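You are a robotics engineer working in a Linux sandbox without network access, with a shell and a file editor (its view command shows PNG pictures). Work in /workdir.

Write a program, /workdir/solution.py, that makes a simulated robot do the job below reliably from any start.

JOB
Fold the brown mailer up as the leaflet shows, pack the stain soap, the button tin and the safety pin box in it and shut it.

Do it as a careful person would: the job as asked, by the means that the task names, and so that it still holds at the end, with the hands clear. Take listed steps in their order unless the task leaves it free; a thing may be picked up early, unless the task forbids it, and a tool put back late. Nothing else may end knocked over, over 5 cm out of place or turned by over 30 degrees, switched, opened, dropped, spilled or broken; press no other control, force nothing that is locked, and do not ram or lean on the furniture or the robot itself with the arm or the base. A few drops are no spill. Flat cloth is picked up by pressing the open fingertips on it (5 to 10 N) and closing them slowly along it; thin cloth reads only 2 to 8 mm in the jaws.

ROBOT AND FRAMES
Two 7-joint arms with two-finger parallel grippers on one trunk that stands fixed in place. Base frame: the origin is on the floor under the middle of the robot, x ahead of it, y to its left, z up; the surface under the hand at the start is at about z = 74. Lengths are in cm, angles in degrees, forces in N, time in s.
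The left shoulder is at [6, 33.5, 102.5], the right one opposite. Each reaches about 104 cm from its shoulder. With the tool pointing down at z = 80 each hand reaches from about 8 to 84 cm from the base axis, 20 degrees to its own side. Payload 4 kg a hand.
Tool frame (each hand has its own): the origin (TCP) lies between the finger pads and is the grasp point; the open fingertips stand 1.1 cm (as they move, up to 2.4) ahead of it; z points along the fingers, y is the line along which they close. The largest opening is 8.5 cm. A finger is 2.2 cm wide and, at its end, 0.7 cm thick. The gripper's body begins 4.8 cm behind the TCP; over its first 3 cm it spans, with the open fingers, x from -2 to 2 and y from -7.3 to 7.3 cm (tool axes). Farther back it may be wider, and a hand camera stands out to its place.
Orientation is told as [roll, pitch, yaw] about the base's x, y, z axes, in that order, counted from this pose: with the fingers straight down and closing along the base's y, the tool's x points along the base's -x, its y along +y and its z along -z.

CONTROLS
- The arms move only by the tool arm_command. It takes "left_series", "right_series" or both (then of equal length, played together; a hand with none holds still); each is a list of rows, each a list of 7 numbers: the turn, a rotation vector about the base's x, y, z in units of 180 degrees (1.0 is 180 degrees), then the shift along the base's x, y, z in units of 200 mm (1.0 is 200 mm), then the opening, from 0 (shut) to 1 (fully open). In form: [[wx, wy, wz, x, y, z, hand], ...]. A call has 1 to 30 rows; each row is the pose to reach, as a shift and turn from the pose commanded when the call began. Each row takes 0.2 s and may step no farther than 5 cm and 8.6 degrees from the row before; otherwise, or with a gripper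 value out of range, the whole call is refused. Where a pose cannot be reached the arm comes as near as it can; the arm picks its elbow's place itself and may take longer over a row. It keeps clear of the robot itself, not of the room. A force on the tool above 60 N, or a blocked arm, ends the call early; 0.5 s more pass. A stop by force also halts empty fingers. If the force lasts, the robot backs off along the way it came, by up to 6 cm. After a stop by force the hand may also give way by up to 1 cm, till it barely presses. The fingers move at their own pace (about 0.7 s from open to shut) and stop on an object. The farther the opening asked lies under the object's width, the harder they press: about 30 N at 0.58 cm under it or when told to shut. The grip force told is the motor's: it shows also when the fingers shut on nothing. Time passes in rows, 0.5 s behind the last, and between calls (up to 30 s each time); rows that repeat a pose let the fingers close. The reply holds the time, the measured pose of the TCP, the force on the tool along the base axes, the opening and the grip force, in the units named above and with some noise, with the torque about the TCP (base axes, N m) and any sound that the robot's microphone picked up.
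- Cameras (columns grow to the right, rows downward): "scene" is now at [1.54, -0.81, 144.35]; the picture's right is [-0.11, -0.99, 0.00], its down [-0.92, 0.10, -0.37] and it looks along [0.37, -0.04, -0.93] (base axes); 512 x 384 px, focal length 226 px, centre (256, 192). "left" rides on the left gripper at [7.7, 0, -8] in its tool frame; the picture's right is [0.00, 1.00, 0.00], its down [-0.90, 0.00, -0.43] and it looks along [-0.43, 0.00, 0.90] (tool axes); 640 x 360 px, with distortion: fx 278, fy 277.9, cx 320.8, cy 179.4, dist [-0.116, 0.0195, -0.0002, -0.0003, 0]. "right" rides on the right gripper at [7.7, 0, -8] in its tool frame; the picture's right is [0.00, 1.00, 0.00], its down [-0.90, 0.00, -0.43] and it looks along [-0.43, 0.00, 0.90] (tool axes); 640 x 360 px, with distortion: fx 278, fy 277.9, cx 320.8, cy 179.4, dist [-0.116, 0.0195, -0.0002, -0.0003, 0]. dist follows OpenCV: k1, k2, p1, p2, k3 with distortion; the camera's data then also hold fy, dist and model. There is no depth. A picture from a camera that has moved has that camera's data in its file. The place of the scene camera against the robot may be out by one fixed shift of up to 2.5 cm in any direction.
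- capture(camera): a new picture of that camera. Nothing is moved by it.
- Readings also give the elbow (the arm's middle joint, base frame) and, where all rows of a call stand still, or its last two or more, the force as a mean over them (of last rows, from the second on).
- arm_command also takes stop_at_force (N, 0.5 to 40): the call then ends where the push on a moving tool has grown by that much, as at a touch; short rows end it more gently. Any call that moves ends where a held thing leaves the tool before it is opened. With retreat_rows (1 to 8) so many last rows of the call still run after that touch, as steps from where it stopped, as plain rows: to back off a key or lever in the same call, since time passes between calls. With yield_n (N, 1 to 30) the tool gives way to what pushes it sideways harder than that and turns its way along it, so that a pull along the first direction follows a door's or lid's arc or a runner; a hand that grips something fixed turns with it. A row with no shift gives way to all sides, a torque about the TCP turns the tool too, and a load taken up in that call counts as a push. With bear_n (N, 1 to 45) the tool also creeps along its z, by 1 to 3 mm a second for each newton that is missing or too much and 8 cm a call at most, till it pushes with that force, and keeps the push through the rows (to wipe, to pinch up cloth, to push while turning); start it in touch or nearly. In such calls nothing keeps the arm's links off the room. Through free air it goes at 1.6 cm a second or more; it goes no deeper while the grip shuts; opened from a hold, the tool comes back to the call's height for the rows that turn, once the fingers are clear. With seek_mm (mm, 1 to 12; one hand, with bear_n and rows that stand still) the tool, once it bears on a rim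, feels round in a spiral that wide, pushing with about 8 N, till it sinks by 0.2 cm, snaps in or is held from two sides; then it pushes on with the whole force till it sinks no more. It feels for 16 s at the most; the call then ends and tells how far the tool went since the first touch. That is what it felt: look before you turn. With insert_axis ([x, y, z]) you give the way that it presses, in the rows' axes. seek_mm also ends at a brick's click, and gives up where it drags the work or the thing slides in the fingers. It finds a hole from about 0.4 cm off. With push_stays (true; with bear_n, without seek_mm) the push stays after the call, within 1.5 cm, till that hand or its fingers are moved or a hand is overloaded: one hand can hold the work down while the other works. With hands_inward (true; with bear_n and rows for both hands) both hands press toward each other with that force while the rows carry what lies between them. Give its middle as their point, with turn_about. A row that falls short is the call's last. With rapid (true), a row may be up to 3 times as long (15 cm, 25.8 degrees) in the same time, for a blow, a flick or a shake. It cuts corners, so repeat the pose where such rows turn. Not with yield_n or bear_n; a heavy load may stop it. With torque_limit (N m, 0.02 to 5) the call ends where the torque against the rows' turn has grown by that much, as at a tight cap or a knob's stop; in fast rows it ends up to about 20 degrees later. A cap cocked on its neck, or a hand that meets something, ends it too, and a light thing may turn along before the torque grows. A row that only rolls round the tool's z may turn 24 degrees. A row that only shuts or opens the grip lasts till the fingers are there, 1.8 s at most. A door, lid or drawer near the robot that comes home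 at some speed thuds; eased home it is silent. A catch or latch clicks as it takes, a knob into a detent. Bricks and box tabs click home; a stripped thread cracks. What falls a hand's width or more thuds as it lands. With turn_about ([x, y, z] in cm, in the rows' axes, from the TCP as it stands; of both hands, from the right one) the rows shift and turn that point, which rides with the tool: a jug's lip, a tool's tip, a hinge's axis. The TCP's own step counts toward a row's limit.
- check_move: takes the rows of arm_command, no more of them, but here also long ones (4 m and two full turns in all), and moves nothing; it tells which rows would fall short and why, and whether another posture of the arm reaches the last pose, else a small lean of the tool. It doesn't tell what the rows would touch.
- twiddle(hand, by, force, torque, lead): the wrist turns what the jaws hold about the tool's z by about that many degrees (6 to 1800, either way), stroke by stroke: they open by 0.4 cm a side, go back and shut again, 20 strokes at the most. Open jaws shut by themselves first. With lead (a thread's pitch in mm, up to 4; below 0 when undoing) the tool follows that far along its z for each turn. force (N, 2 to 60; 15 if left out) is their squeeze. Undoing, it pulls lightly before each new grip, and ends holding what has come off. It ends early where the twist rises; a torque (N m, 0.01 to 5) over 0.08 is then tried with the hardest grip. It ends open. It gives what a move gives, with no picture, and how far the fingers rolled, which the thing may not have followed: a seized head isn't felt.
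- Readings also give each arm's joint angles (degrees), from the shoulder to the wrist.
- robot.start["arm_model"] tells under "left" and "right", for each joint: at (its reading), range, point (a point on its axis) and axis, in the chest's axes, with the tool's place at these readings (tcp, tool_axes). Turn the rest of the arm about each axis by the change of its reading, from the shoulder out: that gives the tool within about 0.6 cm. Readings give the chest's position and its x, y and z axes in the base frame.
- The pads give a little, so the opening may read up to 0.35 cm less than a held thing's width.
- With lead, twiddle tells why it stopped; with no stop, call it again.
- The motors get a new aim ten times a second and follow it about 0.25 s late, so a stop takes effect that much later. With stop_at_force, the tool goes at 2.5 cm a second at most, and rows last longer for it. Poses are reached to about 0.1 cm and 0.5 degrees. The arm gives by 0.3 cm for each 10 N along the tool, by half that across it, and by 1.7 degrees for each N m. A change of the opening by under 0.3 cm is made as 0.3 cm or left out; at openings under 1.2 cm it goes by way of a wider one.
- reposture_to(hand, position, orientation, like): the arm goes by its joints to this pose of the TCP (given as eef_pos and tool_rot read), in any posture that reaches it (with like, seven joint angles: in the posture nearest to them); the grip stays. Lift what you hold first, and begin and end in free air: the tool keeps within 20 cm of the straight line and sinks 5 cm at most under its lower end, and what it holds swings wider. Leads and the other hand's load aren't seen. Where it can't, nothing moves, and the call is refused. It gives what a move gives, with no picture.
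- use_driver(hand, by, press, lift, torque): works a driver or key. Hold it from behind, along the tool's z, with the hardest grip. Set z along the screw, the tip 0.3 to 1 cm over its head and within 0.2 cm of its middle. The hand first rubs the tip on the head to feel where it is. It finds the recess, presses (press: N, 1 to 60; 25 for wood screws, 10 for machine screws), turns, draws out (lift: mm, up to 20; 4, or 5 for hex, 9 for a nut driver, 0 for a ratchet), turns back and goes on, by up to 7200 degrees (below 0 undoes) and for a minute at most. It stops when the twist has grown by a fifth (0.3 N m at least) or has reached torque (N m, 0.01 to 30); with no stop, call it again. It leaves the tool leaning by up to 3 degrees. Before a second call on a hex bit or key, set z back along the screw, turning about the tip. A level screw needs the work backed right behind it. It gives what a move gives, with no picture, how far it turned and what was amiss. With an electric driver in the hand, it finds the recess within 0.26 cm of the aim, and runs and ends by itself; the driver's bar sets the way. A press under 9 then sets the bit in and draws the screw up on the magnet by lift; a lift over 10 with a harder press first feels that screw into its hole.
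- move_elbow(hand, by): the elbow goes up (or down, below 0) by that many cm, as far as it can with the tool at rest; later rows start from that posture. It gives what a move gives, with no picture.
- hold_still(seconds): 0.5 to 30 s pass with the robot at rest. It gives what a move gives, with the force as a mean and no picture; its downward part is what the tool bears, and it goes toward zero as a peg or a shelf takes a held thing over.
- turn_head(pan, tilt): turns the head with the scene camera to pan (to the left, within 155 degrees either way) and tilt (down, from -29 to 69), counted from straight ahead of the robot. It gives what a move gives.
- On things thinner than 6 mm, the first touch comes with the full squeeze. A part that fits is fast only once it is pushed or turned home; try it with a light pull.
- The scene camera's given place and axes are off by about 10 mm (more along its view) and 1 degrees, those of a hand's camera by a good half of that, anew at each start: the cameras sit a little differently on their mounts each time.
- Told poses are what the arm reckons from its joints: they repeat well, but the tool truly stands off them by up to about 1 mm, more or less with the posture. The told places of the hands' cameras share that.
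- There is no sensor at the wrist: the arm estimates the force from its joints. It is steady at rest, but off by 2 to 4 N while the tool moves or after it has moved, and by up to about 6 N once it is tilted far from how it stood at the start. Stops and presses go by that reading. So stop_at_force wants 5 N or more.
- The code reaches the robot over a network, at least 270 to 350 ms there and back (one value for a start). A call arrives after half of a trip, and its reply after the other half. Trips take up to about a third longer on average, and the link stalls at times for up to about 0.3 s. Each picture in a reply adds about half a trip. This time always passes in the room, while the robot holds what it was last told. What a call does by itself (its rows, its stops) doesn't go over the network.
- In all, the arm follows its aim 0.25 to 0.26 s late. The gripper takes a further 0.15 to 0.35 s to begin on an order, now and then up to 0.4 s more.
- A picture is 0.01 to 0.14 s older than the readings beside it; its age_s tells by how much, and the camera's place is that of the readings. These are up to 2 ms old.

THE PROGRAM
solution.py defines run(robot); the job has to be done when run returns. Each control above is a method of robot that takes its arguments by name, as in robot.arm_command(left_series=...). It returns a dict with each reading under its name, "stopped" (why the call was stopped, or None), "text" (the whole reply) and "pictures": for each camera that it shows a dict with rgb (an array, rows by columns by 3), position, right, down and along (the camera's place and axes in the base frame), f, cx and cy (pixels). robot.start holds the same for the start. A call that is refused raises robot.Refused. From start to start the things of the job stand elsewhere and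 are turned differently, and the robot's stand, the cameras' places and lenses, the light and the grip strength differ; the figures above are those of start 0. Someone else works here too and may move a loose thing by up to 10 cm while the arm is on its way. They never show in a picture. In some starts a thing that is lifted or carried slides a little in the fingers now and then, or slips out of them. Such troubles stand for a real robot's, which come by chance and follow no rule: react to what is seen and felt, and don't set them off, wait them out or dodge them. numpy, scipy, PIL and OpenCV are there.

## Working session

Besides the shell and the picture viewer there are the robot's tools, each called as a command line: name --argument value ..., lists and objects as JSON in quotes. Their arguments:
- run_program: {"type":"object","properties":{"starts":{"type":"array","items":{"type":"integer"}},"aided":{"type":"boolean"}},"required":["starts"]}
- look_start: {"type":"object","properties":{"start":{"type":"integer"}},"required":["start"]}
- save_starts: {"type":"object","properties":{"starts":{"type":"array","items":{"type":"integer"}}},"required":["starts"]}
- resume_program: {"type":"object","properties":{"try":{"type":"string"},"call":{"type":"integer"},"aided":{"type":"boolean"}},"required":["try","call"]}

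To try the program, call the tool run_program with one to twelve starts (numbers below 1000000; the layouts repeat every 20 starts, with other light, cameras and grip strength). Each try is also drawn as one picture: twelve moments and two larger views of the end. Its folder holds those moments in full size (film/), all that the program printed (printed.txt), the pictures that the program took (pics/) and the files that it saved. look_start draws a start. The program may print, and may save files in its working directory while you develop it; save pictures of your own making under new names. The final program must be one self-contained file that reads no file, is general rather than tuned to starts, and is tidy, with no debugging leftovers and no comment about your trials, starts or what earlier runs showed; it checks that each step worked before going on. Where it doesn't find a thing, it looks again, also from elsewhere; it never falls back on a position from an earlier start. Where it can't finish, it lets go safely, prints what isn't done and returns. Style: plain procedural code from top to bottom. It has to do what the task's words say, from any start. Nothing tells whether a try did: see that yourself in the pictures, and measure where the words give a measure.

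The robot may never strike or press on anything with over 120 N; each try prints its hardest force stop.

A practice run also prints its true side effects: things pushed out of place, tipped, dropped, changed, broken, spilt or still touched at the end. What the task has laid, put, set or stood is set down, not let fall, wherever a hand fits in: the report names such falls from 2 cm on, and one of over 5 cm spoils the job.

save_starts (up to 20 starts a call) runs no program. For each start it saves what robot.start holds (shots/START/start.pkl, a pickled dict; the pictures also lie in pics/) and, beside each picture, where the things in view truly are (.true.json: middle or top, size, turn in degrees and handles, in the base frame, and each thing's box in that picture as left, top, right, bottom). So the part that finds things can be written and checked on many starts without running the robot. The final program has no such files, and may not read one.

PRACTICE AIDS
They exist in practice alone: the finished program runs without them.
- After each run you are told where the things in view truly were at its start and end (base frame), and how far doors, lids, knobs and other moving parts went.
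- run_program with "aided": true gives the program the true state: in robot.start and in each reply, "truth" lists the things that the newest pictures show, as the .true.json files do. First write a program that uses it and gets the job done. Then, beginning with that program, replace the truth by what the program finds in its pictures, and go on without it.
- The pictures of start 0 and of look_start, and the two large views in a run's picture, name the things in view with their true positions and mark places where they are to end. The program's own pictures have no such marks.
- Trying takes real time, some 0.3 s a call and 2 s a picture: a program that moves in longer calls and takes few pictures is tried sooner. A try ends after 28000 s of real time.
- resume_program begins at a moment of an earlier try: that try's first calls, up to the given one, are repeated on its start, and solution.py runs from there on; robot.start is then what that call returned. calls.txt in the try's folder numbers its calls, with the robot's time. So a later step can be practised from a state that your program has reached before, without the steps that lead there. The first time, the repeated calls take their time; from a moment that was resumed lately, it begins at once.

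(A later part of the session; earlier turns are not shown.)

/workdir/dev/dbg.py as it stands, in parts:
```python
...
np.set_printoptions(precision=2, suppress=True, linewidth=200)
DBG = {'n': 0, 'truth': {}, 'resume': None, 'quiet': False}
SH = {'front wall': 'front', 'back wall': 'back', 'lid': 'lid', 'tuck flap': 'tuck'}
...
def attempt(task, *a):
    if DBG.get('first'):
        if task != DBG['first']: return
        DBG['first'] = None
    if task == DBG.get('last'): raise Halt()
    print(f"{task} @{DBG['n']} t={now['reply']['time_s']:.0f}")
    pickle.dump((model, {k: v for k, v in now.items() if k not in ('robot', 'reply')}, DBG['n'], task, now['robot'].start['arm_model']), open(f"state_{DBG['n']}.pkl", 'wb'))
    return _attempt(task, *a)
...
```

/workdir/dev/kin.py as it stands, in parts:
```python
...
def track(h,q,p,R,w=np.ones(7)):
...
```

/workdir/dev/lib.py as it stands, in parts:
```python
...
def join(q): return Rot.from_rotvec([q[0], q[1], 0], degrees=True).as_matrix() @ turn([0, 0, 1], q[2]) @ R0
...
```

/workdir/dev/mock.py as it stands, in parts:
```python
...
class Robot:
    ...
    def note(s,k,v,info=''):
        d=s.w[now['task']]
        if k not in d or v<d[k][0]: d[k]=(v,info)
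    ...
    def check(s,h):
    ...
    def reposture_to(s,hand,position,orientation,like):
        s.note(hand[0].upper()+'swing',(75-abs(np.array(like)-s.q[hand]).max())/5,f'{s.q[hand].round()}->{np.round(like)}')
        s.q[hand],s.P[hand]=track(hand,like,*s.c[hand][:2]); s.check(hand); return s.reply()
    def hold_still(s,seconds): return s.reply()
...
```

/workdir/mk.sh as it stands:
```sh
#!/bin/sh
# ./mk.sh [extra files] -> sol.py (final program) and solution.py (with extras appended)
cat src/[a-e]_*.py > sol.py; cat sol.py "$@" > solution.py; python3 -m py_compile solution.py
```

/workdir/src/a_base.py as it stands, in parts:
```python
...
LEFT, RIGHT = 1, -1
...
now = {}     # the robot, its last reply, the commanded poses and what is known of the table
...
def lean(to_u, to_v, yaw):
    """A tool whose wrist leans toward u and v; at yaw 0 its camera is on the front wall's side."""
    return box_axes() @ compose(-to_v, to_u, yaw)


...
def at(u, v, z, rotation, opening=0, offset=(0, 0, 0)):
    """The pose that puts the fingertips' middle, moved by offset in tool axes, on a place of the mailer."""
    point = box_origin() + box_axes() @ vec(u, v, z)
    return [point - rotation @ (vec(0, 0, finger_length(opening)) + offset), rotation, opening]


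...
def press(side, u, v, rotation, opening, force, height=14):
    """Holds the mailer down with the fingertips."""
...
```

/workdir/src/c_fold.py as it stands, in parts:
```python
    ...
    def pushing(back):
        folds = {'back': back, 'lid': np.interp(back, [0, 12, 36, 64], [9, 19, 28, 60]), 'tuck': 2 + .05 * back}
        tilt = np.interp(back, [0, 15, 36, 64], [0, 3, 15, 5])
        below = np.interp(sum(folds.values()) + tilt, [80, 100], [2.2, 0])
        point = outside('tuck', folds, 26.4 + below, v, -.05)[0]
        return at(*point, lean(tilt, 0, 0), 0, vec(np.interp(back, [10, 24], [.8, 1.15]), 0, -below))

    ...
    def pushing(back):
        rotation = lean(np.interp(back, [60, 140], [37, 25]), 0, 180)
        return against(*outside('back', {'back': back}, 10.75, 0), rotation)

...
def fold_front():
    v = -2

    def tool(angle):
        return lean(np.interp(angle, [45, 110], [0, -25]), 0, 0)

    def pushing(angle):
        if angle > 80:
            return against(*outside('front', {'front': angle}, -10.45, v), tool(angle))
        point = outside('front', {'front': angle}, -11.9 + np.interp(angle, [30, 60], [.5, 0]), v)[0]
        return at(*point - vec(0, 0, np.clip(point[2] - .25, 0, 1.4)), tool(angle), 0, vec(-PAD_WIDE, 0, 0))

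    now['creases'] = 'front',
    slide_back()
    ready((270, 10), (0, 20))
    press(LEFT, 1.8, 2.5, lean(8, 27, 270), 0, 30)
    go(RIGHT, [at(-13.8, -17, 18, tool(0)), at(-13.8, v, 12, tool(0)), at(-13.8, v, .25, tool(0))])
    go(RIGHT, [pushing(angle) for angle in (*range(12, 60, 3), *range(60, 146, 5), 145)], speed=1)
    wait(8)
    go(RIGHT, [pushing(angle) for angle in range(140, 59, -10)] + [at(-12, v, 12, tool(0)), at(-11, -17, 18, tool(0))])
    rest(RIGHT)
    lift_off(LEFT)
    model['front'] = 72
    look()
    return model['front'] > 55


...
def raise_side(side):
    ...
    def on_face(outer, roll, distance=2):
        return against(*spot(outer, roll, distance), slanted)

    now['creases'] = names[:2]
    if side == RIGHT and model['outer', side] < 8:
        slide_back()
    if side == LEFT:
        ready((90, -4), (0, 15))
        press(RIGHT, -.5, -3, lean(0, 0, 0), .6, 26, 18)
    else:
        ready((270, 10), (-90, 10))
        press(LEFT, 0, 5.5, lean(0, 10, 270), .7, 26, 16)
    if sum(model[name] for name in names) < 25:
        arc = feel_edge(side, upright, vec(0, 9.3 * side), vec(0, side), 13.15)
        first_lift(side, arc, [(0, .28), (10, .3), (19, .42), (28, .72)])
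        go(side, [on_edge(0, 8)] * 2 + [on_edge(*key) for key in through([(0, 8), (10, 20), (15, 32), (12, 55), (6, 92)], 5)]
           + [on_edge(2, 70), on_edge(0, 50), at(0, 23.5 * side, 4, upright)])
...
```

```bash
cd /workdir && python3 - <<'EOF'
from dev.ed import *
sub(C,"press(LEFT, 1.8, 2.5, lean(8, 27, 270), 0, 30)","press(LEFT, 1.7, 2.5, lean(3, 22, 270), 0, 30)")
sub(C,"(*range(12, 60, 3), *range(60, 146, 5), 145)","(*range(12, 60, 3), *range(60, 141, 5), 140)")
sub(C,"[pushing(angle) for angle in range(140, 59, -10)] + [at(-12","[pushing(angle) for angle in range(130, 59, -10)] + [at(-12")
sub(C,"press(RIGHT, -.5, -3, lean(0, 0, 0), .6, 26, 18)","press(RIGHT, -.5, -2.5, lean(0, -10, 0), .3, 22, 18)")
M='/workdir/dev/mock.py'
sub(M,"        s.q[hand],s.P[hand]=track(hand,like,","""        keep=s.c[hand]; q0=s.q[hand].copy(); task=now['task']; now['task']=task[:14]+' SWING'
        for t in(.25,.5,.75):
            s.q[hand]=q0+(np.array(like)-q0)*t; p,R,s.P[hand]=fkj(hand,s.q[hand]); s.c[hand]=[p,R,keep[2]]; s.check(hand); s.note(hand[0].upper()+'excursion',10-np.linalg.norm(p-keep[0]),f'{p-keep[0]}')
        s.c[hand]=keep; now['task']=task
        s.q[hand],s.P[hand]=track(hand,like,""")
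G='/workdir/dev/dbg.py'
sub(G,"DBG = {'n': 0,","""_print, _log = print, open('log.txt', 'w')
def print(*a):
    _print(*a, file=_log, flush=True); s = ' '.join(map(str, a))
    if DBG.get('loud') or s.startswith(('Not done', 'end', 'Traceback')) or s.startswith(now['task'] + ':'): _print(s[:1500 if s[0] == 'T' else 170])
DBG = {'n': 0,""")
sub(G,"    print(f\"{task} @{DBG['n']} t=","    if task in DBG.get('vs', {}): DBG['v'] = DBG['vs'][task]\n    print(f\"{task} @{DBG['n']} t=")
EOF
cat > dev/x.py <<'EOF'
DBG.update(vs={'lifting the lid': 2, 'rolling the right wall': 1})
EOF
export OMP_NUM_THREADS=1; ./mk.sh; TH=2 python3 dev/mock.py "front wall|SWING" | cut -c1-150; ./mk.sh dev/dbg.py dev/x.py
```

```text
multiprocessing.pool.RemoteTraceback: 
"""
Traceback (most recent call last):
  File "/workdir/dev/mock.py", line 108, in trial
    G['run'](r); return n,dict(r.w),r.rows,r.calls
    ~~~~~~~~^^^
  File "<string>", line 1515, in run
  File "<string>", line 625, in survey
  File "<string>", line 566, in unwind
  File "<string>", line 303, in swing_elbow
  File "/workdir/dev/mock.py", line 79, in reposture_to
    s.q[hand]=q0+(np.array(like)-q0)*t; p,R,s.P[hand]=fkj(hand,s.q[hand]); s.c[hand]=[p,R,keep[2]]; s.check(hand); s.note(hand[0].upper()+'excursion',10-np.linalg.norm(p-keep[0]),f'{p-keep[0]}')
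                                        ^^^^^^^^^^^^^
ValueError: too many values to unpack (expected 3)
"""

The above exception was the direct cause of the following exception:

Traceback (most recent call last):
  File "/workdir/dev/mock.py", line 111, in <module>
    ns=[int(a) for a in sys.argv[2:]] or range(20); res=Pool(2).map(trial,ns); print('rows',res[0][2:])
                                                        ~~~~~~~~~~~^^^^^^^^^^
ValueError: too many values to unpack (expected 3)
```

```bash
cd /workdir && sed -i 's/p,R,s.P\[hand\]=fkj(hand,s.q\[hand\]);/p,R,s.P[hand]=fkj(hand,s.q[hand])[:3];/' dev/mock.py && export OMP_NUM_THREADS=1; ./mk.sh; TH=2 python3 dev/mock.py "front wall|SWING" | cut -c1-150; ./mk.sh dev/dbg.py dev/x.py
```

```text
rows (3210, 315)
creasing the front wal Larmbackwall 0.4 #19 x19 tip[18 0 1 ] q[ 12 60 -10 68 -0 79 -18 ]
creasing the front wal Lcard -1.6 #0 x20 wrist-tuck tip[10 0 2 ] q[ 11 60 -19 76 2 79 -26 ]
folding the front wall hands 1.8 #0 x20 R to knuckle tip[-3 -2 3 ] q[ 62 47 -12 95 52 43 69 ]
folding the front wall Lcard 1.1 #0 x20 knuckle-back tip[ 2 2 -1 ] q[-18 48 -32 119 3 19 -98 ]
bending the tu SWING   Lexcursion 2.0 #9 x1 [-4 8 1 7 -6 2]
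```

run_program --starts '[20,26,29,34,37,31,24,32]' --aided true

```text
start 20: the program ran to its end; ended at 1431 s after 624 calls; force stops 0; side effects: none; picture: runs/078_start20/film.png
truly, at the start (base frame, cm): brown mailer middle [33.7, 11.9, 74.1], turned -116.0 degrees; stain soap middle [37.2, -19.4, 75.7], turned -80.0 degrees; brown mailer inside top [34.1, 11.7, 74.3], turned -116.0 degrees; button tin middle [28.2, -20.4, 75.7], turned -84.0 degrees; safety pin box middle [45.6, -18.4, 75.7], turned -89.0 degrees; brown mailer left back ear middle [46.5, 18.5, 74.1], turned to 0.0 degrees (shut 90.0, open 0.0); brown mailer left lid wing middle [54.0, 13.7, 74.1], turned to 0.0 degrees (shut 90.0, open 0.0); brown mailer left wall top middle [40.7, 26.3, 74.1], turned to 0.0 degrees (shut 90.0, open 0.0); brown mailer left outer wall middle [39.2, 23.1, 74.1], turned to -0.0 degrees (shut 90.0, open 0.0); brown mailer left inner wall middle [42.2, 29.4, 74.1], turned to 0.0 degrees (shut 90.0, open 0.0); brown mailer back wall middle [41.7, 8.0, 74.1], turned to -0.0 degrees (shut 90.0, open 0.0); brown mailer lid middle [49.4, 4.3, 74.1], turned to -0.0 degrees (shut 90.0, open 0.0); brown mailer left front ear middle [30.9, 26.0, 74.1], turned to -0.0 degrees (shut 90.0, open 0.0); brown mailer tuck flap middle [56.9, 0.7, 74.1], turned to -0.0 degrees (shut 90.0, open 0.0); brown mailer front wall middle [25.8, 15.7, 74.1], turned to 0.0 degrees (shut 90.0, open 0.0); goods board middle [37.2, -19.4, 74.4], turned -84.0 degrees
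truly, at the end (base frame, cm): brown mailer left wall top middle [39.6, 18.3, 80.5], turned to 89.3 degrees (shut 90.0, open 0.0); brown mailer right wall top middle [39.4, 0.2, 80.5], turned to 85.0 degrees (shut 90.0, open 0.0); brown mailer left lid wing middle [39.3, 17.5, 79.1], turned to 88.8 degrees (shut 90.0, open 0.0); brown mailer right lid wing middle [39.1, 1.0, 79.1], turned to 88.8 degrees (shut 90.0, open 0.0); brown mailer left outer wall middle [39.6, 18.6, 77.3], turned to 89.6 degrees (shut 90.0, open 0.0); goods board middle [37.2, -19.4, 74.4], turned -84.0 degrees; brown mailer right outer wall middle [39.4, -0.1, 77.3], turned to 89.6 degrees (shut 90.0, open 0.0); brown mailer lid middle [39.7, 9.2, 81.4], turned to 78.7 degrees (shut 90.0, open 0.0); brown mailer tuck flap middle [34.2, 9.3, 79.6], turned to 99.1 degrees (shut 90.0, open 0.0); brown mailer back wall middle [45.1, 9.2, 77.3], turned to 91.2 degrees (shut 90.0, open 0.0); brown mailer front wall middle [33.9, 9.3, 77.3], turned to 89.7 degrees (shut 90.0, open 0.0); mailer leaflet middle [62.3, 53.5, 88.3], turned -90.0 degrees; orange t-shirt middle [37.1, 67.6, 77.7], its own corners (two of the hem, then the upper outer ends) [[37.5, 59.7, 74.6], [36.7, 66.9, 74.6], [46.9, 72.5, 74.6], [29.4, 62.1, 74.6]], the middle of its top edge [39.4, 76.0, 75.0], 20% lying open; dryer basket middle [38.0, 67.3, 78.5], turned 0.0 degrees
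truly, parts that move: brown mailer left back ear turns from 90 (shut) to 0 (open) degrees: 0 at the start, -3.8 to 145.1 on the way, 89.5 at the end; brown mailer left lid wing turns from 90 (shut) to 0 (open) degrees: 0 at the start, 0 to 149.9 on the way, 88.8 at the end; brown mailer left wall top turns from 90 (shut) to 0 (open) degrees: 0 at the start, 0 to 99.4 on the way, 89.3 at the end; brown mailer left outer wall turns from 90 (shut) to 0 (open) degrees: -0 at the start, -0.1 to 90.4 on the way, 89.6 at the end; brown mailer left inner wall turns from 90 (shut) to 0 (open) degrees: 0 at the start, 0 to 109.5 on the way, 90 at the end; brown mailer back wall turns from 90 (shut) to 0 (open) degrees: -0 at the start, -0 to 136.6 on the way, 91.2 at the end; brown mailer lid turns from 90 (shut) to 0 (open) degrees: -0 at the start, -37.9 to 79.6 on the way, 78.7 at the end; brown mailer left front ear turns from 90 (shut) to 0 (open) degrees: -0 at the start, -3.4 to 147.8 on the way, 89.5 at the end
Not done, from shutting the lid on: it failed four times
end @624 t=1431

start 26: the program ran to its end; ended at 899 s after 420 calls; force stops 0; side effects: none; picture: runs/078_start26/film.png
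truly, at the start (base frame, cm): brown mailer middle [44.3, 23.7, 74.2], turned -120.0 degrees; stain soap middle [42.0, -6.6, 75.8], turned 100.0 degrees; brown mailer inside top [44.6, 23.5, 74.3], turned -120.0 degrees; button tin middle [50.9, -5.6, 75.8], turned 96.0 degrees; safety pin box middle [33.5, -7.5, 75.8], turned 91.0 degrees; brown mailer back wall middle [51.9, 19.3, 74.2], turned to -0.0 degrees (shut 90.0, open 0.0); brown mailer left outer wall middle [50.5, 34.5, 74.2], turned to -0.0 degrees (shut 90.0, open 0.0); brown mailer left back ear middle [57.5, 29.3, 74.2], turned to -0.0 degrees (shut 90.0, open 0.0); brown mailer front wall middle [36.7, 28.1, 74.2], turned to 0.0 degrees (shut 90.0, open 0.0); brown mailer left wall top middle [52.3, 37.5, 74.2], turned to 0.0 degrees (shut 90.0, open 0.0); brown mailer left front ear middle [42.5, 38.0, 74.2], turned to -0.0 degrees (shut 90.0, open 0.0); brown mailer left inner wall middle [54.0, 40.5, 74.2], turned to 0.0 degrees (shut 90.0, open 0.0); goods board middle [42.0, -6.6, 74.5], turned 96.0 degrees; brown mailer lid middle [59.4, 14.9, 74.2], turned to -0.0 degrees (shut 90.0, open 0.0); brown mailer right outer wall middle [38.0, 12.9, 74.2], turned to 0.0 degrees (shut 90.0, open 0.0); brown mailer right back ear middle [46.0, 9.4, 74.2], turned to -0.0 degrees (shut 90.0, open 0.0)
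truly, at the end (base frame, cm): brown mailer middle [44.0, 28.7, 74.1], turned -92.0 degrees; stain soap middle [41.9, -6.4, 75.7], turned 101.0 degrees; brown mailer inside top [44.4, 28.7, 74.3], turned -92.0 degrees; button tin middle [50.8, -5.3, 75.7], turned 97.0 degrees; safety pin box middle [33.4, -7.4, 75.7], turned 92.0 degrees; brown mailer right inner wall middle [43.5, 12.7, 81.1], turned to 1.1 degrees (shut 90.0, open 0.0); brown mailer left inner wall middle [44.5, 46.4, 78.1], turned to -0.2 degrees (shut 90.0, open 0.0); brown mailer right wall top middle [43.5, 13.9, 77.9], turned to 35.3 degrees (shut 90.0, open 0.0); brown mailer left lid wing middle [55.8, 38.8, 84.3], turned to 0.1 degrees (shut 90.0, open 0.0); brown mailer right lid wing middle [55.1, 17.8, 84.3], turned to 0.0 degrees (shut 90.0, open 0.0); brown mailer left wall top middle [44.5, 44.5, 75.2], turned to 48.2 degrees (shut 90.0, open 0.0); brown mailer left front ear middle [40.1, 37.9, 77.8], turned to 87.6 degrees (shut 90.0, open 0.0); brown mailer left back ear middle [48.7, 37.7, 77.9], turned to 85.5 degrees (shut 90.0, open 0.0); brown mailer right outer wall middle [43.6, 16.7, 75.9], turned to 32.8 degrees (shut 90.0, open 0.0); brown mailer right back ear middle [48.2, 19.3, 77.9], turned to 85.1 degrees (shut 90.0, open 0.0); brown mailer right front ear middle [39.6, 19.7, 77.8], turned to 86.5 degrees (shut 90.0, open 0.0)
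truly, parts that move: brown mailer back wall turns from 90 (shut) to 0 (open) degrees: -0 at the start, -0 to 136.2 on the way, 68.2 at the end; brown mailer left outer wall turns from 90 (shut) to 0 (open) degrees: -0 at the start, -0.1 to 11.3 on the way, 7.2 at the end; brown mailer left back ear turns from 90 (shut) to 0 (open) degrees: -0 at the start, -3.2 to 145.5 on the way, 85.5 at the end; brown mailer front wall turns from 90 (shut) to 0 (open) degrees: 0 at the start, 0 to 136.1 on the way, 72.8 at the end; brown mailer left wall top turns from 90 (shut) to 0 (open) degrees: 0 at the start, 0 to 48.2 on the way, 48.2 at the end; brown mailer left front ear turns from 90 (shut) to 0 (open) degrees: -0 at the start, -3.1 to 148.5 on the way, 87.6 at the end; brown mailer left inner wall turns from 90 (shut) to 0 (open) degrees: 0 at the start, -0.4 to 14.5 on the way, -0.2 at the end; brown mailer lid turns from 90 (shut) to 0 (open) degrees: -0 at the start, -36.8 to 35.8 on the way, -17.1 at the end
Not done, from raising the left wall on: it failed four times
end @420 t=898

start 29: the program ran to its end; ended at 1142 s after 463 calls; force stops 0; side effects: none; picture: runs/078_start29/film.png
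truly, at the start (base frame, cm): brown mailer middle [39.8, 9.0, 74.1], turned -106.0 degrees; stain soap middle [47.1, -29.6, 75.7], turned -117.0 degrees; brown mailer inside top [40.2, 8.8, 74.3], turned -106.0 degrees; button tin middle [39.3, -25.0, 75.7], turned -121.0 degrees; safety pin box middle [54.4, -33.9, 75.7], turned -126.0 degrees; goods board middle [47.1, -29.6, 74.4], turned -121.0 degrees; brown mailer back wall middle [48.3, 6.5, 74.1], turned to -0.0 degrees (shut 90.0, open 0.0); brown mailer left back ear middle [51.3, 17.6, 74.1], turned to 0.0 degrees (shut 90.0, open 0.0); brown mailer lid middle [56.6, 4.1, 74.1], turned to -0.0 degrees (shut 90.0, open 0.0); brown mailer right back ear middle [44.9, -4.5, 74.1], turned to 0.0 degrees (shut 90.0, open 0.0); brown mailer left outer wall middle [43.2, 21.0, 74.1], turned to -0.0 degrees (shut 90.0, open 0.0); brown mailer right outer wall middle [36.3, -3.1, 74.1], turned to -0.0 degrees (shut 90.0, open 0.0); brown mailer front wall middle [31.4, 11.4, 74.1], turned to 0.0 degrees (shut 90.0, open 0.0); brown mailer left lid wing middle [59.5, 14.2, 74.1], turned to 0.0 degrees (shut 90.0, open 0.0); brown mailer right lid wing middle [53.7, -6.0, 74.1], turned to 0.0 degrees (shut 90.0, open 0.0); brown mailer left wall top middle [44.2, 24.3, 74.1], turned to 0.0 degrees (shut 90.0, open 0.0)
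truly, at the end (base frame, cm): brown mailer middle [43.8, 7.8, 74.1], turned -88.0 degrees; stain soap middle [47.1, -29.6, 75.7], turned -117.0 degrees; brown mailer inside top [44.2, 7.8, 74.3], turned -88.0 degrees; button tin middle [39.3, -25.0, 75.7], turned -121.0 degrees; brown mailer left lid wing middle [50.2, 18.5, 85.9], turned to -0.4 degrees (shut 90.0, open 0.0); brown mailer right lid wing middle [51.3, -2.5, 85.8], turned to -10.8 degrees (shut 90.0, open 0.0); brown mailer right wall top middle [44.1, -1.2, 80.5], turned to 87.5 degrees (shut 90.0, open 0.0); brown mailer left wall top middle [43.5, 16.8, 80.5], turned to 86.1 degrees (shut 90.0, open 0.0); brown mailer right outer wall middle [44.1, -1.6, 77.3], turned to 89.6 degrees (shut 90.0, open 0.0); brown mailer left outer wall middle [43.5, 17.1, 77.3], turned to 89.6 degrees (shut 90.0, open 0.0); brown mailer tuck flap middle [48.8, 7.9, 91.9], turned to 86.6 degrees (shut 90.0, open 0.0); brown mailer right inner wall middle [44.1, -0.9, 77.4], turned to 91.9 degrees (shut 90.0, open 0.0); brown mailer right back ear middle [47.2, -1.1, 77.2], turned to 89.5 degrees (shut 90.0, open 0.0); brown mailer left inner wall middle [43.5, 16.4, 77.4], turned to 93.3 degrees (shut 90.0, open 0.0); brown mailer right front ear middle [40.9, -1.3, 77.2], turned to 89.5 degrees (shut 90.0, open 0.0); brown mailer left back ear middle [46.7, 16.9, 77.2], turned to 89.5 degrees (shut 90.0, open 0.0)
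truly, parts that move: brown mailer back wall turns from 90 (shut) to 0 (open) degrees: -0 at the start, -0 to 135.1 on the way, 89.3 at the end; brown mailer left back ear turns from 90 (shut) to 0 (open) degrees: 0 at the start, -1.4 to 146.5 on the way, 89.5 at the end; brown mailer lid turns from 90 (shut) to 0 (open) degrees: -0 at the start, -36.5 to 53.9 on the way, -9.7 at the end; brown mailer right back ear turns from 90 (shut) to 0 (open) degrees: 0 at the start, -1.4 to 145.2 on the way, 89.5 at the end; brown mailer left outer wall turns from 90 (shut) to 0 (open) degrees: -0 at the start, -0.1 to 90.4 on the way, 89.6 at the end; brown mailer right outer wall turns from 90 (shut) to 0 (open) degrees: -0 at the start, -0.1 to 90.4 on the way, 89.6 at the end; brown mailer front wall turns from 90 (shut) to 0 (open) degrees: 0 at the start, 0 to 136.7 on the way, 90 at the end; brown mailer left lid wing turns from 90 (shut) to 0 (open) degrees: 0 at the start, -0.5 to 0.1 on the way, -0.4 at the end
Not done, from bending the tuck on: it failed four times
end @463 t=1142

start 34: the program ran to its end; ended at 1460 s after 618 calls; force stops 0; side effects: none; picture: runs/078_start34/film.png
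truly, at the start (base frame, cm): brown mailer middle [36.8, 29.0, 74.1], turned -88.0 degrees; stain soap middle [54.5, -9.3, 75.7], turned 109.0 degrees; brown mailer inside top [37.2, 29.0, 74.3], turned -88.0 degrees; button tin middle [63.1, -7.0, 75.7], turned 105.0 degrees; safety pin box middle [46.2, -11.5, 75.7], turned 100.0 degrees; brown mailer lid middle [54.3, 29.6, 74.1], turned to -0.0 degrees (shut 90.0, open 0.0); brown mailer left lid wing middle [53.9, 40.2, 74.1], turned to 0.0 degrees (shut 90.0, open 0.0); brown mailer back wall middle [45.7, 29.3, 74.1], turned to -0.0 degrees (shut 90.0, open 0.0); brown mailer tuck flap middle [62.5, 29.9, 74.1], turned to -0.0 degrees (shut 90.0, open 0.0); brown mailer left back ear middle [45.1, 40.8, 74.1], turned to 0.0 degrees (shut 90.0, open 0.0); goods board middle [54.5, -9.3, 74.4], turned 105.0 degrees; brown mailer right lid wing middle [54.7, 19.1, 74.1], turned to 0.0 degrees (shut 90.0, open 0.0); brown mailer right back ear middle [45.9, 17.8, 74.1], turned to 0.0 degrees (shut 90.0, open 0.0); brown mailer right inner wall middle [37.6, 9.6, 74.1], turned to 0.0 degrees (shut 90.0, open 0.0); brown mailer left outer wall middle [36.4, 41.5, 74.1], turned to -0.0 degrees (shut 90.0, open 0.0); brown mailer left wall top middle [36.3, 45.0, 74.1], turned to 0.0 degrees (shut 90.0, open 0.0)
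truly, at the end (base frame, cm): brown mailer left wall top middle [42.8, 20.1, 80.5], turned to 89.9 degrees (shut 90.0, open 0.0); brown mailer right wall top middle [43.2, 2.0, 80.5], turned to 85.4 degrees (shut 90.0, open 0.0); brown mailer left outer wall middle [42.8, 20.4, 77.3], turned to 89.6 degrees (shut 90.0, open 0.0); brown mailer left lid wing middle [42.9, 19.3, 78.0], turned to 89.7 degrees (shut 90.0, open 0.0); brown mailer right outer wall middle [43.2, 1.7, 77.3], turned to 89.6 degrees (shut 90.0, open 0.0); brown mailer right lid wing middle [43.2, 2.8, 78.0], turned to 89.0 degrees (shut 90.0, open 0.0); brown mailer left inner wall middle [42.8, 19.7, 77.4], turned to 89.5 degrees (shut 90.0, open 0.0); brown mailer right inner wall middle [43.2, 2.4, 77.4], turned to 93.9 degrees (shut 90.0, open 0.0); goods board middle [54.5, -9.3, 74.4], turned 105.0 degrees; brown mailer lid middle [43.0, 11.0, 80.3], turned to 90.4 degrees (shut 90.0, open 0.0); brown mailer tuck flap middle [37.6, 10.9, 77.3], turned to 89.2 degrees (shut 90.0, open 0.0); brown mailer back wall middle [48.6, 11.2, 77.3], turned to 91.2 degrees (shut 90.0, open 0.0); brown mailer front wall middle [37.3, 10.9, 77.3], turned to 89.2 degrees (shut 90.0, open 0.0); mailer leaflet middle [67.5, 64.0, 88.3], turned -90.0 degrees
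truly, parts that move: brown mailer lid turns from 90 (shut) to 0 (open) degrees: -0 at the start, -35.8 to 90.5 on the way, 90.4 at the end; brown mailer left lid wing turns from 90 (shut) to 0 (open) degrees: 0 at the start, 0 to 151.6 on the way, 89.7 at the end; brown mailer back wall turns from 90 (shut) to 0 (open) degrees: -0 at the start, -0 to 134.8 on the way, 91.2 at the end; brown mailer tuck flap turns from 90 (shut) to 0 (open) degrees: -0 at the start, -0 to 141.3 on the way, 89.2 at the end; brown mailer left back ear turns from 90 (shut) to 0 (open) degrees: 0 at the start, -1 to 145.8 on the way, 89.5 at the end; brown mailer right lid wing turns from 90 (shut) to 0 (open) degrees: 0 at the start, -29.4 to 147.7 on the way, 89 at the end; brown mailer right back ear turns from 90 (shut) to 0 (open) degrees: 0 at the start, -1 to 145.1 on the way, 89.5 at the end; brown mailer right inner wall turns from 90 (shut) to 0 (open) degrees: 0 at the start, -0.9 to 108.3 on the way, 93.9 at the end
packing the safety pin box: the safety pin box does not stay in one place
packing the safety pin box: stopped in row 6 (right hand): the held thing left the tool; the commanded pose is now the measured one
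end @618 t=1458

start 37: the program ran to its end; ended at 399 s after 194 calls; force stops 0; side effects: none; picture: runs/078_start37/film.png
truly, at the start (base frame, cm): brown mailer middle [37.0, 14.8, 74.1], turned -112.0 degrees; stain soap middle [48.6, -22.1, 75.7], turned -103.0 degrees; brown mailer inside top [37.3, 14.6, 74.3], turned -112.0 degrees; button tin middle [40.0, -19.4, 75.7], turned -107.0 degrees; safety pin box middle [56.7, -24.6, 75.7], turned -112.0 degrees; goods board middle [48.6, -22.1, 74.4], turned -107.0 degrees; brown mailer back wall middle [45.2, 11.5, 74.1], turned to -0.0 degrees (shut 90.0, open 0.0); brown mailer left back ear middle [49.2, 22.3, 74.1], turned to 0.0 degrees (shut 90.0, open 0.0); brown mailer left outer wall middle [41.6, 26.4, 74.1], turned to -0.0 degrees (shut 90.0, open 0.0); brown mailer left wall top middle [42.8, 29.6, 74.1], turned to 0.0 degrees (shut 90.0, open 0.0); brown mailer lid middle [53.2, 8.4, 74.1], turned to -0.0 degrees (shut 90.0, open 0.0); brown mailer front wall middle [28.8, 18.0, 74.1], turned to 0.0 degrees (shut 90.0, open 0.0); brown mailer left lid wing middle [57.1, 18.1, 74.1], turned to 0.0 degrees (shut 90.0, open 0.0); brown mailer left front ear middle [33.1, 28.6, 74.1], turned to -0.0 degrees (shut 90.0, open 0.0); brown mailer right back ear middle [40.8, 0.9, 74.1], turned to 0.0 degrees (shut 90.0, open 0.0); brown mailer left inner wall middle [44.1, 32.8, 74.1], turned to 0.0 degrees (shut 90.0, open 0.0)
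truly, at the end (base frame, cm): brown mailer middle [31.6, 12.8, 74.2], turned -92.0 degrees; stain soap middle [48.6, -22.1, 75.7], turned -103.0 degrees; brown mailer inside top [32.0, 12.8, 74.3], turned -92.0 degrees; button tin middle [40.0, -19.4, 75.7], turned -107.0 degrees; safety pin box middle [56.7, -24.6, 75.7], turned -112.0 degrees; brown mailer right inner wall middle [30.9, -6.6, 74.2], turned to -0.0 degrees (shut 90.0, open 0.0); brown mailer left inner wall middle [32.3, 32.2, 74.2], turned to -0.0 degrees (shut 90.0, open 0.0); brown mailer right wall top middle [31.0, -3.2, 74.2], turned to 0.5 degrees (shut 90.0, open 0.0); brown mailer left lid wing middle [48.8, 22.8, 77.0], turned to 0.1 degrees (shut 90.0, open 0.0); brown mailer left wall top middle [32.1, 28.8, 74.2], turned to 0.6 degrees (shut 90.0, open 0.0); brown mailer left back ear middle [40.6, 24.0, 74.3], turned to 0.0 degrees (shut 90.0, open 0.0); brown mailer right back ear middle [39.9, 1.0, 74.3], turned to 0.0 degrees (shut 90.0, open 0.0); brown mailer right lid wing middle [48.0, 1.7, 77.0], turned to 0.0 degrees (shut 90.0, open 0.0); brown mailer right outer wall middle [31.2, 0.3, 74.2], turned to 0.0 degrees (shut 90.0, open 0.0); brown mailer left outer wall middle [32.0, 25.3, 74.2], turned to 0.0 degrees (shut 90.0, open 0.0); goods board middle [48.6, -22.1, 74.4], turned -107.0 degrees
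truly, parts that move: brown mailer back wall turns from 90 (shut) to 0 (open) degrees: -0 at the start, -0 to 2.3 on the way, 2.1 at the end; brown mailer left back ear turns from 90 (shut) to 0 (open) degrees: 0 at the start, 0 to 0.1 on the way, 0 at the end; brown mailer left outer wall turns from 90 (shut) to 0 (open) degrees: -0 at the start, -0.1 to -0 on the way, 0 at the end; brown mailer left wall top turns from 90 (shut) to 0 (open) degrees: 0 at the start, 0 to 1.2 on the way, 0.6 at the end; brown mailer lid turns from 90 (shut) to 0 (open) degrees: -0 at the start, -0 to 25.9 on the way, 25.9 at the end; brown mailer front wall turns from 90 (shut) to 0 (open) degrees: 0 at the start, 0 to 0.1 on the way, 0.1 at the end; brown mailer left lid wing turns from 90 (shut) to 0 (open) degrees: 0 at the start, 0 to 0.1 on the way, 0.1 at the end; brown mailer left front ear turns from 90 (shut) to 0 (open) degrees: -0 at the start, -0 to 0.1 on the way, 0.1 at the end
Not done, from lifting the lid on: it failed four times
end @194 t=399

start 31: the program ran to its end; ended at 1484 s after 637 calls; force stops 0; side effects: none; picture: runs/078_start31/film.png
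truly, at the start (base frame, cm): brown mailer middle [46.3, 18.6, 74.1], turned -64.0 degrees; stain soap middle [52.4, -13.7, 75.7], turned -68.0 degrees; brown mailer inside top [46.7, 18.7, 74.3], turned -64.0 degrees; button tin middle [43.8, -16.4, 75.7], turned -72.0 degrees; safety pin box middle [60.4, -11.0, 75.7], turned -77.0 degrees; brown mailer back wall middle [54.2, 22.5, 74.1], turned to -0.0 degrees (shut 90.0, open 0.0); brown mailer left back ear middle [49.0, 32.7, 74.1], turned to 0.0 degrees (shut 90.0, open 0.0); brown mailer left outer wall middle [40.8, 29.8, 74.1], turned to -0.0 degrees (shut 90.0, open 0.0); brown mailer lid middle [62.0, 26.3, 74.1], turned to -0.0 degrees (shut 90.0, open 0.0); brown mailer front wall middle [38.4, 14.7, 74.1], turned to 0.0 degrees (shut 90.0, open 0.0); brown mailer left wall top middle [39.2, 32.9, 74.1], turned to 0.0 degrees (shut 90.0, open 0.0); brown mailer right back ear middle [59.2, 12.1, 74.1], turned to 0.0 degrees (shut 90.0, open 0.0); brown mailer left lid wing middle [57.3, 35.7, 74.1], turned to 0.0 degrees (shut 90.0, open 0.0); brown mailer right outer wall middle [51.8, 7.3, 74.1], turned to -0.0 degrees (shut 90.0, open 0.0); brown mailer left front ear middle [33.4, 25.0, 74.1], turned to -0.0 degrees (shut 90.0, open 0.0); brown mailer left inner wall middle [37.7, 36.0, 74.1], turned to 0.0 degrees (shut 90.0, open 0.0)
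truly, at the end (base frame, cm): stain soap middle [38.4, 1.9, 75.1], turned 170.0 degrees; brown mailer right wall top middle [37.1, -0.5, 80.5], turned to 86.8 degrees (shut 90.0, open 0.0); brown mailer left wall top middle [40.5, 17.2, 80.5], turned to 89.5 degrees (shut 90.0, open 0.0); brown mailer right lid wing middle [36.9, 0.3, 79.1], turned to 88.8 degrees (shut 90.0, open 0.0); brown mailer left lid wing middle [40.1, 16.5, 79.1], turned to 89.7 degrees (shut 90.0, open 0.0); brown mailer right outer wall middle [37.1, -0.8, 77.3], turned to 89.6 degrees (shut 90.0, open 0.0); brown mailer left outer wall middle [40.6, 17.6, 77.3], turned to 89.6 degrees (shut 90.0, open 0.0); brown mailer lid middle [38.9, 8.3, 81.4], turned to 78.8 degrees (shut 90.0, open 0.0); goods board middle [52.4, -13.7, 74.4], turned -72.0 degrees; brown mailer tuck flap middle [33.6, 9.4, 79.6], turned to 99.2 degrees (shut 90.0, open 0.0); brown mailer back wall middle [44.3, 7.3, 77.3], turned to 91.2 degrees (shut 90.0, open 0.0); brown mailer front wall middle [33.3, 9.4, 77.3], turned to 89.8 degrees (shut 90.0, open 0.0); mailer leaflet middle [67.5, 59.0, 88.3], turned -90.0 degrees
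truly, parts that move: brown mailer back wall turns from 90 (shut) to 0 (open) degrees: -0 at the start, -0 to 135.5 on the way, 91.2 at the end; brown mailer left back ear turns from 90 (shut) to 0 (open) degrees: 0 at the start, -2.1 to 148.9 on the way, 89.5 at the end; brown mailer left outer wall turns from 90 (shut) to 0 (open) degrees: -0 at the start, -0.1 to 90.4 on the way, 89.6 at the end; brown mailer lid turns from 90 (shut) to 0 (open) degrees: -0 at the start, -36.7 to 79.7 on the way, 78.8 at the end; brown mailer front wall turns from 90 (shut) to 0 (open) degrees: 0 at the start, 0 to 137.4 on the way, 89.8 at the end; brown mailer left wall top turns from 90 (shut) to 0 (open) degrees: 0 at the start, 0 to 99.3 on the way, 89.5 at the end; brown mailer right back ear turns from 90 (shut) to 0 (open) degrees: 0 at the start, -2.1 to 144 on the way, 89.5 at the end; brown mailer left lid wing turns from 90 (shut) to 0 (open) degrees: 0 at the start, -0.9 to 151.8 on the way, 89.7 at the end
Not done, from shutting the lid on: it failed four times
end @637 t=1484

start 24: the program ran to its end; ended at 1322 s after 563 calls; force stops 1, the hardest at 60 N; side effects: none; picture: runs/078_start24/film.png
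truly, at the start (base frame, cm): brown mailer middle [40.2, 17.8, 74.1], turned -91.0 degrees; stain soap middle [49.2, -18.9, 75.7], turned -93.0 degrees; brown mailer inside top [40.6, 17.8, 74.3], turned -91.0 degrees; button tin middle [40.3, -17.9, 75.7], turned -97.0 degrees; safety pin box middle [57.6, -19.9, 75.7], turned -102.0 degrees; brown mailer back wall middle [49.0, 17.6, 74.1], turned to -0.0 degrees (shut 90.0, open 0.0); brown mailer lid middle [57.6, 17.4, 74.1], turned to -0.0 degrees (shut 90.0, open 0.0); goods board middle [49.2, -18.9, 74.4], turned -97.0 degrees; brown mailer right back ear middle [48.6, 6.1, 74.1], turned to 0.0 degrees (shut 90.0, open 0.0); brown mailer right lid wing middle [57.4, 6.9, 74.1], turned to 0.0 degrees (shut 90.0, open 0.0); brown mailer left back ear middle [49.1, 29.1, 74.1], turned to 0.0 degrees (shut 90.0, open 0.0); brown mailer left lid wing middle [57.9, 27.9, 74.1], turned to 0.0 degrees (shut 90.0, open 0.0); brown mailer tuck flap middle [65.9, 17.2, 74.1], turned to -0.0 degrees (shut 90.0, open 0.0); brown mailer right outer wall middle [39.9, 5.3, 74.1], turned to -0.0 degrees (shut 90.0, open 0.0); brown mailer left outer wall middle [40.5, 30.3, 74.1], turned to -0.0 degrees (shut 90.0, open 0.0); brown mailer right wall top middle [39.8, 1.9, 74.1], turned to 0.0 degrees (shut 90.0, open 0.0)
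truly, at the end (base frame, cm): brown mailer left wall top middle [39.5, 18.5, 80.5], turned to 89.5 degrees (shut 90.0, open 0.0); brown mailer right wall top middle [39.6, 0.4, 80.5], turned to 83.8 degrees (shut 90.0, open 0.0); brown mailer left outer wall middle [39.5, 18.8, 77.3], turned to 89.6 degrees (shut 90.0, open 0.0); brown mailer left lid wing middle [39.6, 17.7, 77.9], turned to 89.1 degrees (shut 90.0, open 0.0); brown mailer right outer wall middle [39.6, 0.1, 77.3], turned to 89.6 degrees (shut 90.0, open 0.0); brown mailer right lid wing middle [39.7, 1.2, 77.9], turned to 89.0 degrees (shut 90.0, open 0.0); brown mailer left inner wall middle [39.5, 18.1, 77.4], turned to 89.8 degrees (shut 90.0, open 0.0); brown mailer right inner wall middle [39.6, 0.8, 77.4], turned to 95.5 degrees (shut 90.0, open 0.0); goods board middle [49.2, -18.9, 74.4], turned -97.0 degrees; brown mailer lid middle [39.6, 9.4, 80.3], turned to 90.9 degrees (shut 90.0, open 0.0); brown mailer back wall middle [45.1, 9.5, 77.3], turned to 91.0 degrees (shut 90.0, open 0.0); brown mailer front wall middle [33.9, 9.4, 77.3], turned to 89.3 degrees (shut 90.0, open 0.0); mailer leaflet middle [62.5, 54.0, 88.3], turned -90.0 degrees; orange t-shirt middle [37.1, 67.6, 77.7], its own corners (two of the hem, then the upper outer ends) [[37.5, 59.7, 74.6], [36.7, 66.9, 74.6], [46.9, 72.5, 74.6], [29.4, 62.1, 74.6]], the middle of its top edge [39.4, 76.0, 75.0], 20% lying open; dryer basket middle [38.0, 67.3, 78.5], turned 0.0 degrees
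truly, parts that move: brown mailer back wall turns from 90 (shut) to 0 (open) degrees: -0 at the start, -0 to 136.1 on the way, 91 at the end; brown mailer lid turns from 90 (shut) to 0 (open) degrees: -0 at the start, -37.2 to 91 on the way, 90.9 at the end; brown mailer right back ear turns from 90 (shut) to 0 (open) degrees: 0 at the start, -3 to 145.9 on the way, 89.5 at the end; brown mailer right lid wing turns from 90 (shut) to 0 (open) degrees: 0 at the start, -30.4 to 145.3 on the way, 89 at the end; brown mailer left back ear turns from 90 (shut) to 0 (open) degrees: 0 at the start, -3 to 146.7 on the way, 89.5 at the end; brown mailer left lid wing turns from 90 (shut) to 0 (open) degrees: 0 at the start, 0 to 153.9 on the way, 89.1 at the end; brown mailer tuck flap turns from 90 (shut) to 0 (open) degrees: -0 at the start, -0 to 141.9 on the way, 88.7 at the end; brown mailer right outer wall turns from 90 (shut) to 0 (open) degrees: -0 at the start, -0.1 to 90.4 on the way, 89.6 at the end
rolling the left wall: stopped in row 8 (right hand): the force on the tool passed its limit at 60 N (the readings are from after the stop); the commanded pose is now the
end @563 t=1321

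start 32: the program ran to its end; ended at 1417 s after 636 calls; force stops 0; side effects: none; picture: runs/078_start32/film.png
truly, at the start (base frame, cm): brown mailer middle [34.3, 19.8, 74.1], turned -83.0 degrees; stain soap middle [47.8, -19.1, 75.7], turned 65.0 degrees; brown mailer inside top [34.7, 19.8, 74.3], turned -83.0 degrees; button tin middle [55.7, -23.4, 75.7], turned 61.0 degrees; safety pin box middle [40.4, -15.1, 75.7], turned 56.0 degrees; goods board middle [47.8, -19.1, 74.4], turned 61.0 degrees; brown mailer back wall middle [43.0, 20.9, 74.1], turned to -0.0 degrees (shut 90.0, open 0.0); brown mailer right back ear middle [44.3, 9.4, 74.1], turned to 0.0 degrees (shut 90.0, open 0.0); brown mailer lid middle [51.6, 21.9, 74.1], turned to -0.0 degrees (shut 90.0, open 0.0); brown mailer right lid wing middle [52.9, 11.5, 74.1], turned to 0.0 degrees (shut 90.0, open 0.0); brown mailer right outer wall middle [35.8, 7.4, 74.1], turned to -0.0 degrees (shut 90.0, open 0.0); brown mailer right wall top middle [36.2, 3.9, 74.1], turned to 0.0 degrees (shut 90.0, open 0.0); brown mailer left back ear middle [41.5, 32.3, 74.1], turned to 0.0 degrees (shut 90.0, open 0.0); brown mailer right inner wall middle [36.7, 0.5, 74.1], turned to 0.0 degrees (shut 90.0, open 0.0); brown mailer front wall middle [25.6, 18.7, 74.1], turned to -0.0 degrees (shut 90.0, open 0.0); brown mailer left lid wing middle [50.3, 32.4, 74.1], turned to 0.0 degrees (shut 90.0, open 0.0)
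truly, at the end (base frame, cm): brown mailer right wall top middle [42.8, 0.9, 80.5], turned to 83.9 degrees (shut 90.0, open 0.0); brown mailer left wall top middle [42.6, 18.9, 80.5], turned to 88.5 degrees (shut 90.0, open 0.0); brown mailer right outer wall middle [42.8, 0.5, 77.3], turned to 89.6 degrees (shut 90.0, open 0.0); brown mailer right lid wing middle [42.9, 1.7, 77.9], turned to 89.1 degrees (shut 90.0, open 0.0); brown mailer right inner wall middle [42.8, 1.3, 77.4], turned to 95.4 degrees (shut 90.0, open 0.0); brown mailer left outer wall middle [42.6, 19.2, 77.3], turned to 89.6 degrees (shut 90.0, open 0.0); goods board middle [47.8, -19.1, 74.4], turned 61.0 degrees; brown mailer left lid wing middle [42.7, 18.1, 77.9], turned to 89.1 degrees (shut 90.0, open 0.0); brown mailer left inner wall middle [42.6, 18.5, 77.4], turned to 90.8 degrees (shut 90.0, open 0.0); brown mailer lid middle [42.8, 9.9, 80.2], turned to 91.3 degrees (shut 90.0, open 0.0); brown mailer back wall middle [48.3, 10.0, 77.3], turned to 91.1 degrees (shut 90.0, open 0.0); brown mailer tuck flap middle [37.3, 9.8, 77.2], turned to 88.3 degrees (shut 90.0, open 0.0); brown mailer front wall middle [37.0, 9.8, 77.3], turned to 89.3 degrees (shut 90.0, open 0.0); mailer leaflet middle [67.5, 54.0, 88.3], turned -90.0 degrees; orange t-shirt middle [42.1, 67.6, 77.7], its own corners (two of the hem, then the upper outer ends) [[42.5, 59.7, 74.6], [41.7, 66.9, 74.6], [51.9, 72.5, 74.6], [34.4, 62.1, 74.6]], the middle of its top edge [44.4, 76.0, 75.0], 20% lying open; dryer basket middle [43.0, 67.3, 78.5], turned 0.0 degrees
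truly, parts that move: brown mailer back wall turns from 90 (shut) to 0 (open) degrees: -0 at the start, -0 to 136.8 on the way, 91.1 at the end; brown mailer right back ear turns from 90 (shut) to 0 (open) degrees: 0 at the start, -4.2 to 146 on the way, 89.5 at the end; brown mailer lid turns from 90 (shut) to 0 (open) degrees: -0 at the start, -38.3 to 91.3 on the way, 91.3 at the end; brown mailer right lid wing turns from 90 (shut) to 0 (open) degrees: 0 at the start, -32.3 to 149 on the way, 89.1 at the end; brown mailer right outer wall turns from 90 (shut) to 0 (open) degrees: -0 at the start, -0.1 to 90.5 on the way, 89.6 at the end; brown mailer right wall top turns from 90 (shut) to 0 (open) degrees: 0 at the start, 0 to 98.7 on the way, 83.9 at the end; brown mailer left back ear turns from 90 (shut) to 0 (open) degrees: 0 at the start, -4.2 to 146.4 on the way, 89.5 at the end; brown mailer right inner wall turns from 90 (shut) to 0 (open) degrees: 0 at the start, -3.1 to 109.4 on the way, 95.4 at the end
packing the button tin: the mailer is not to be seen
end @636 t=1416
```

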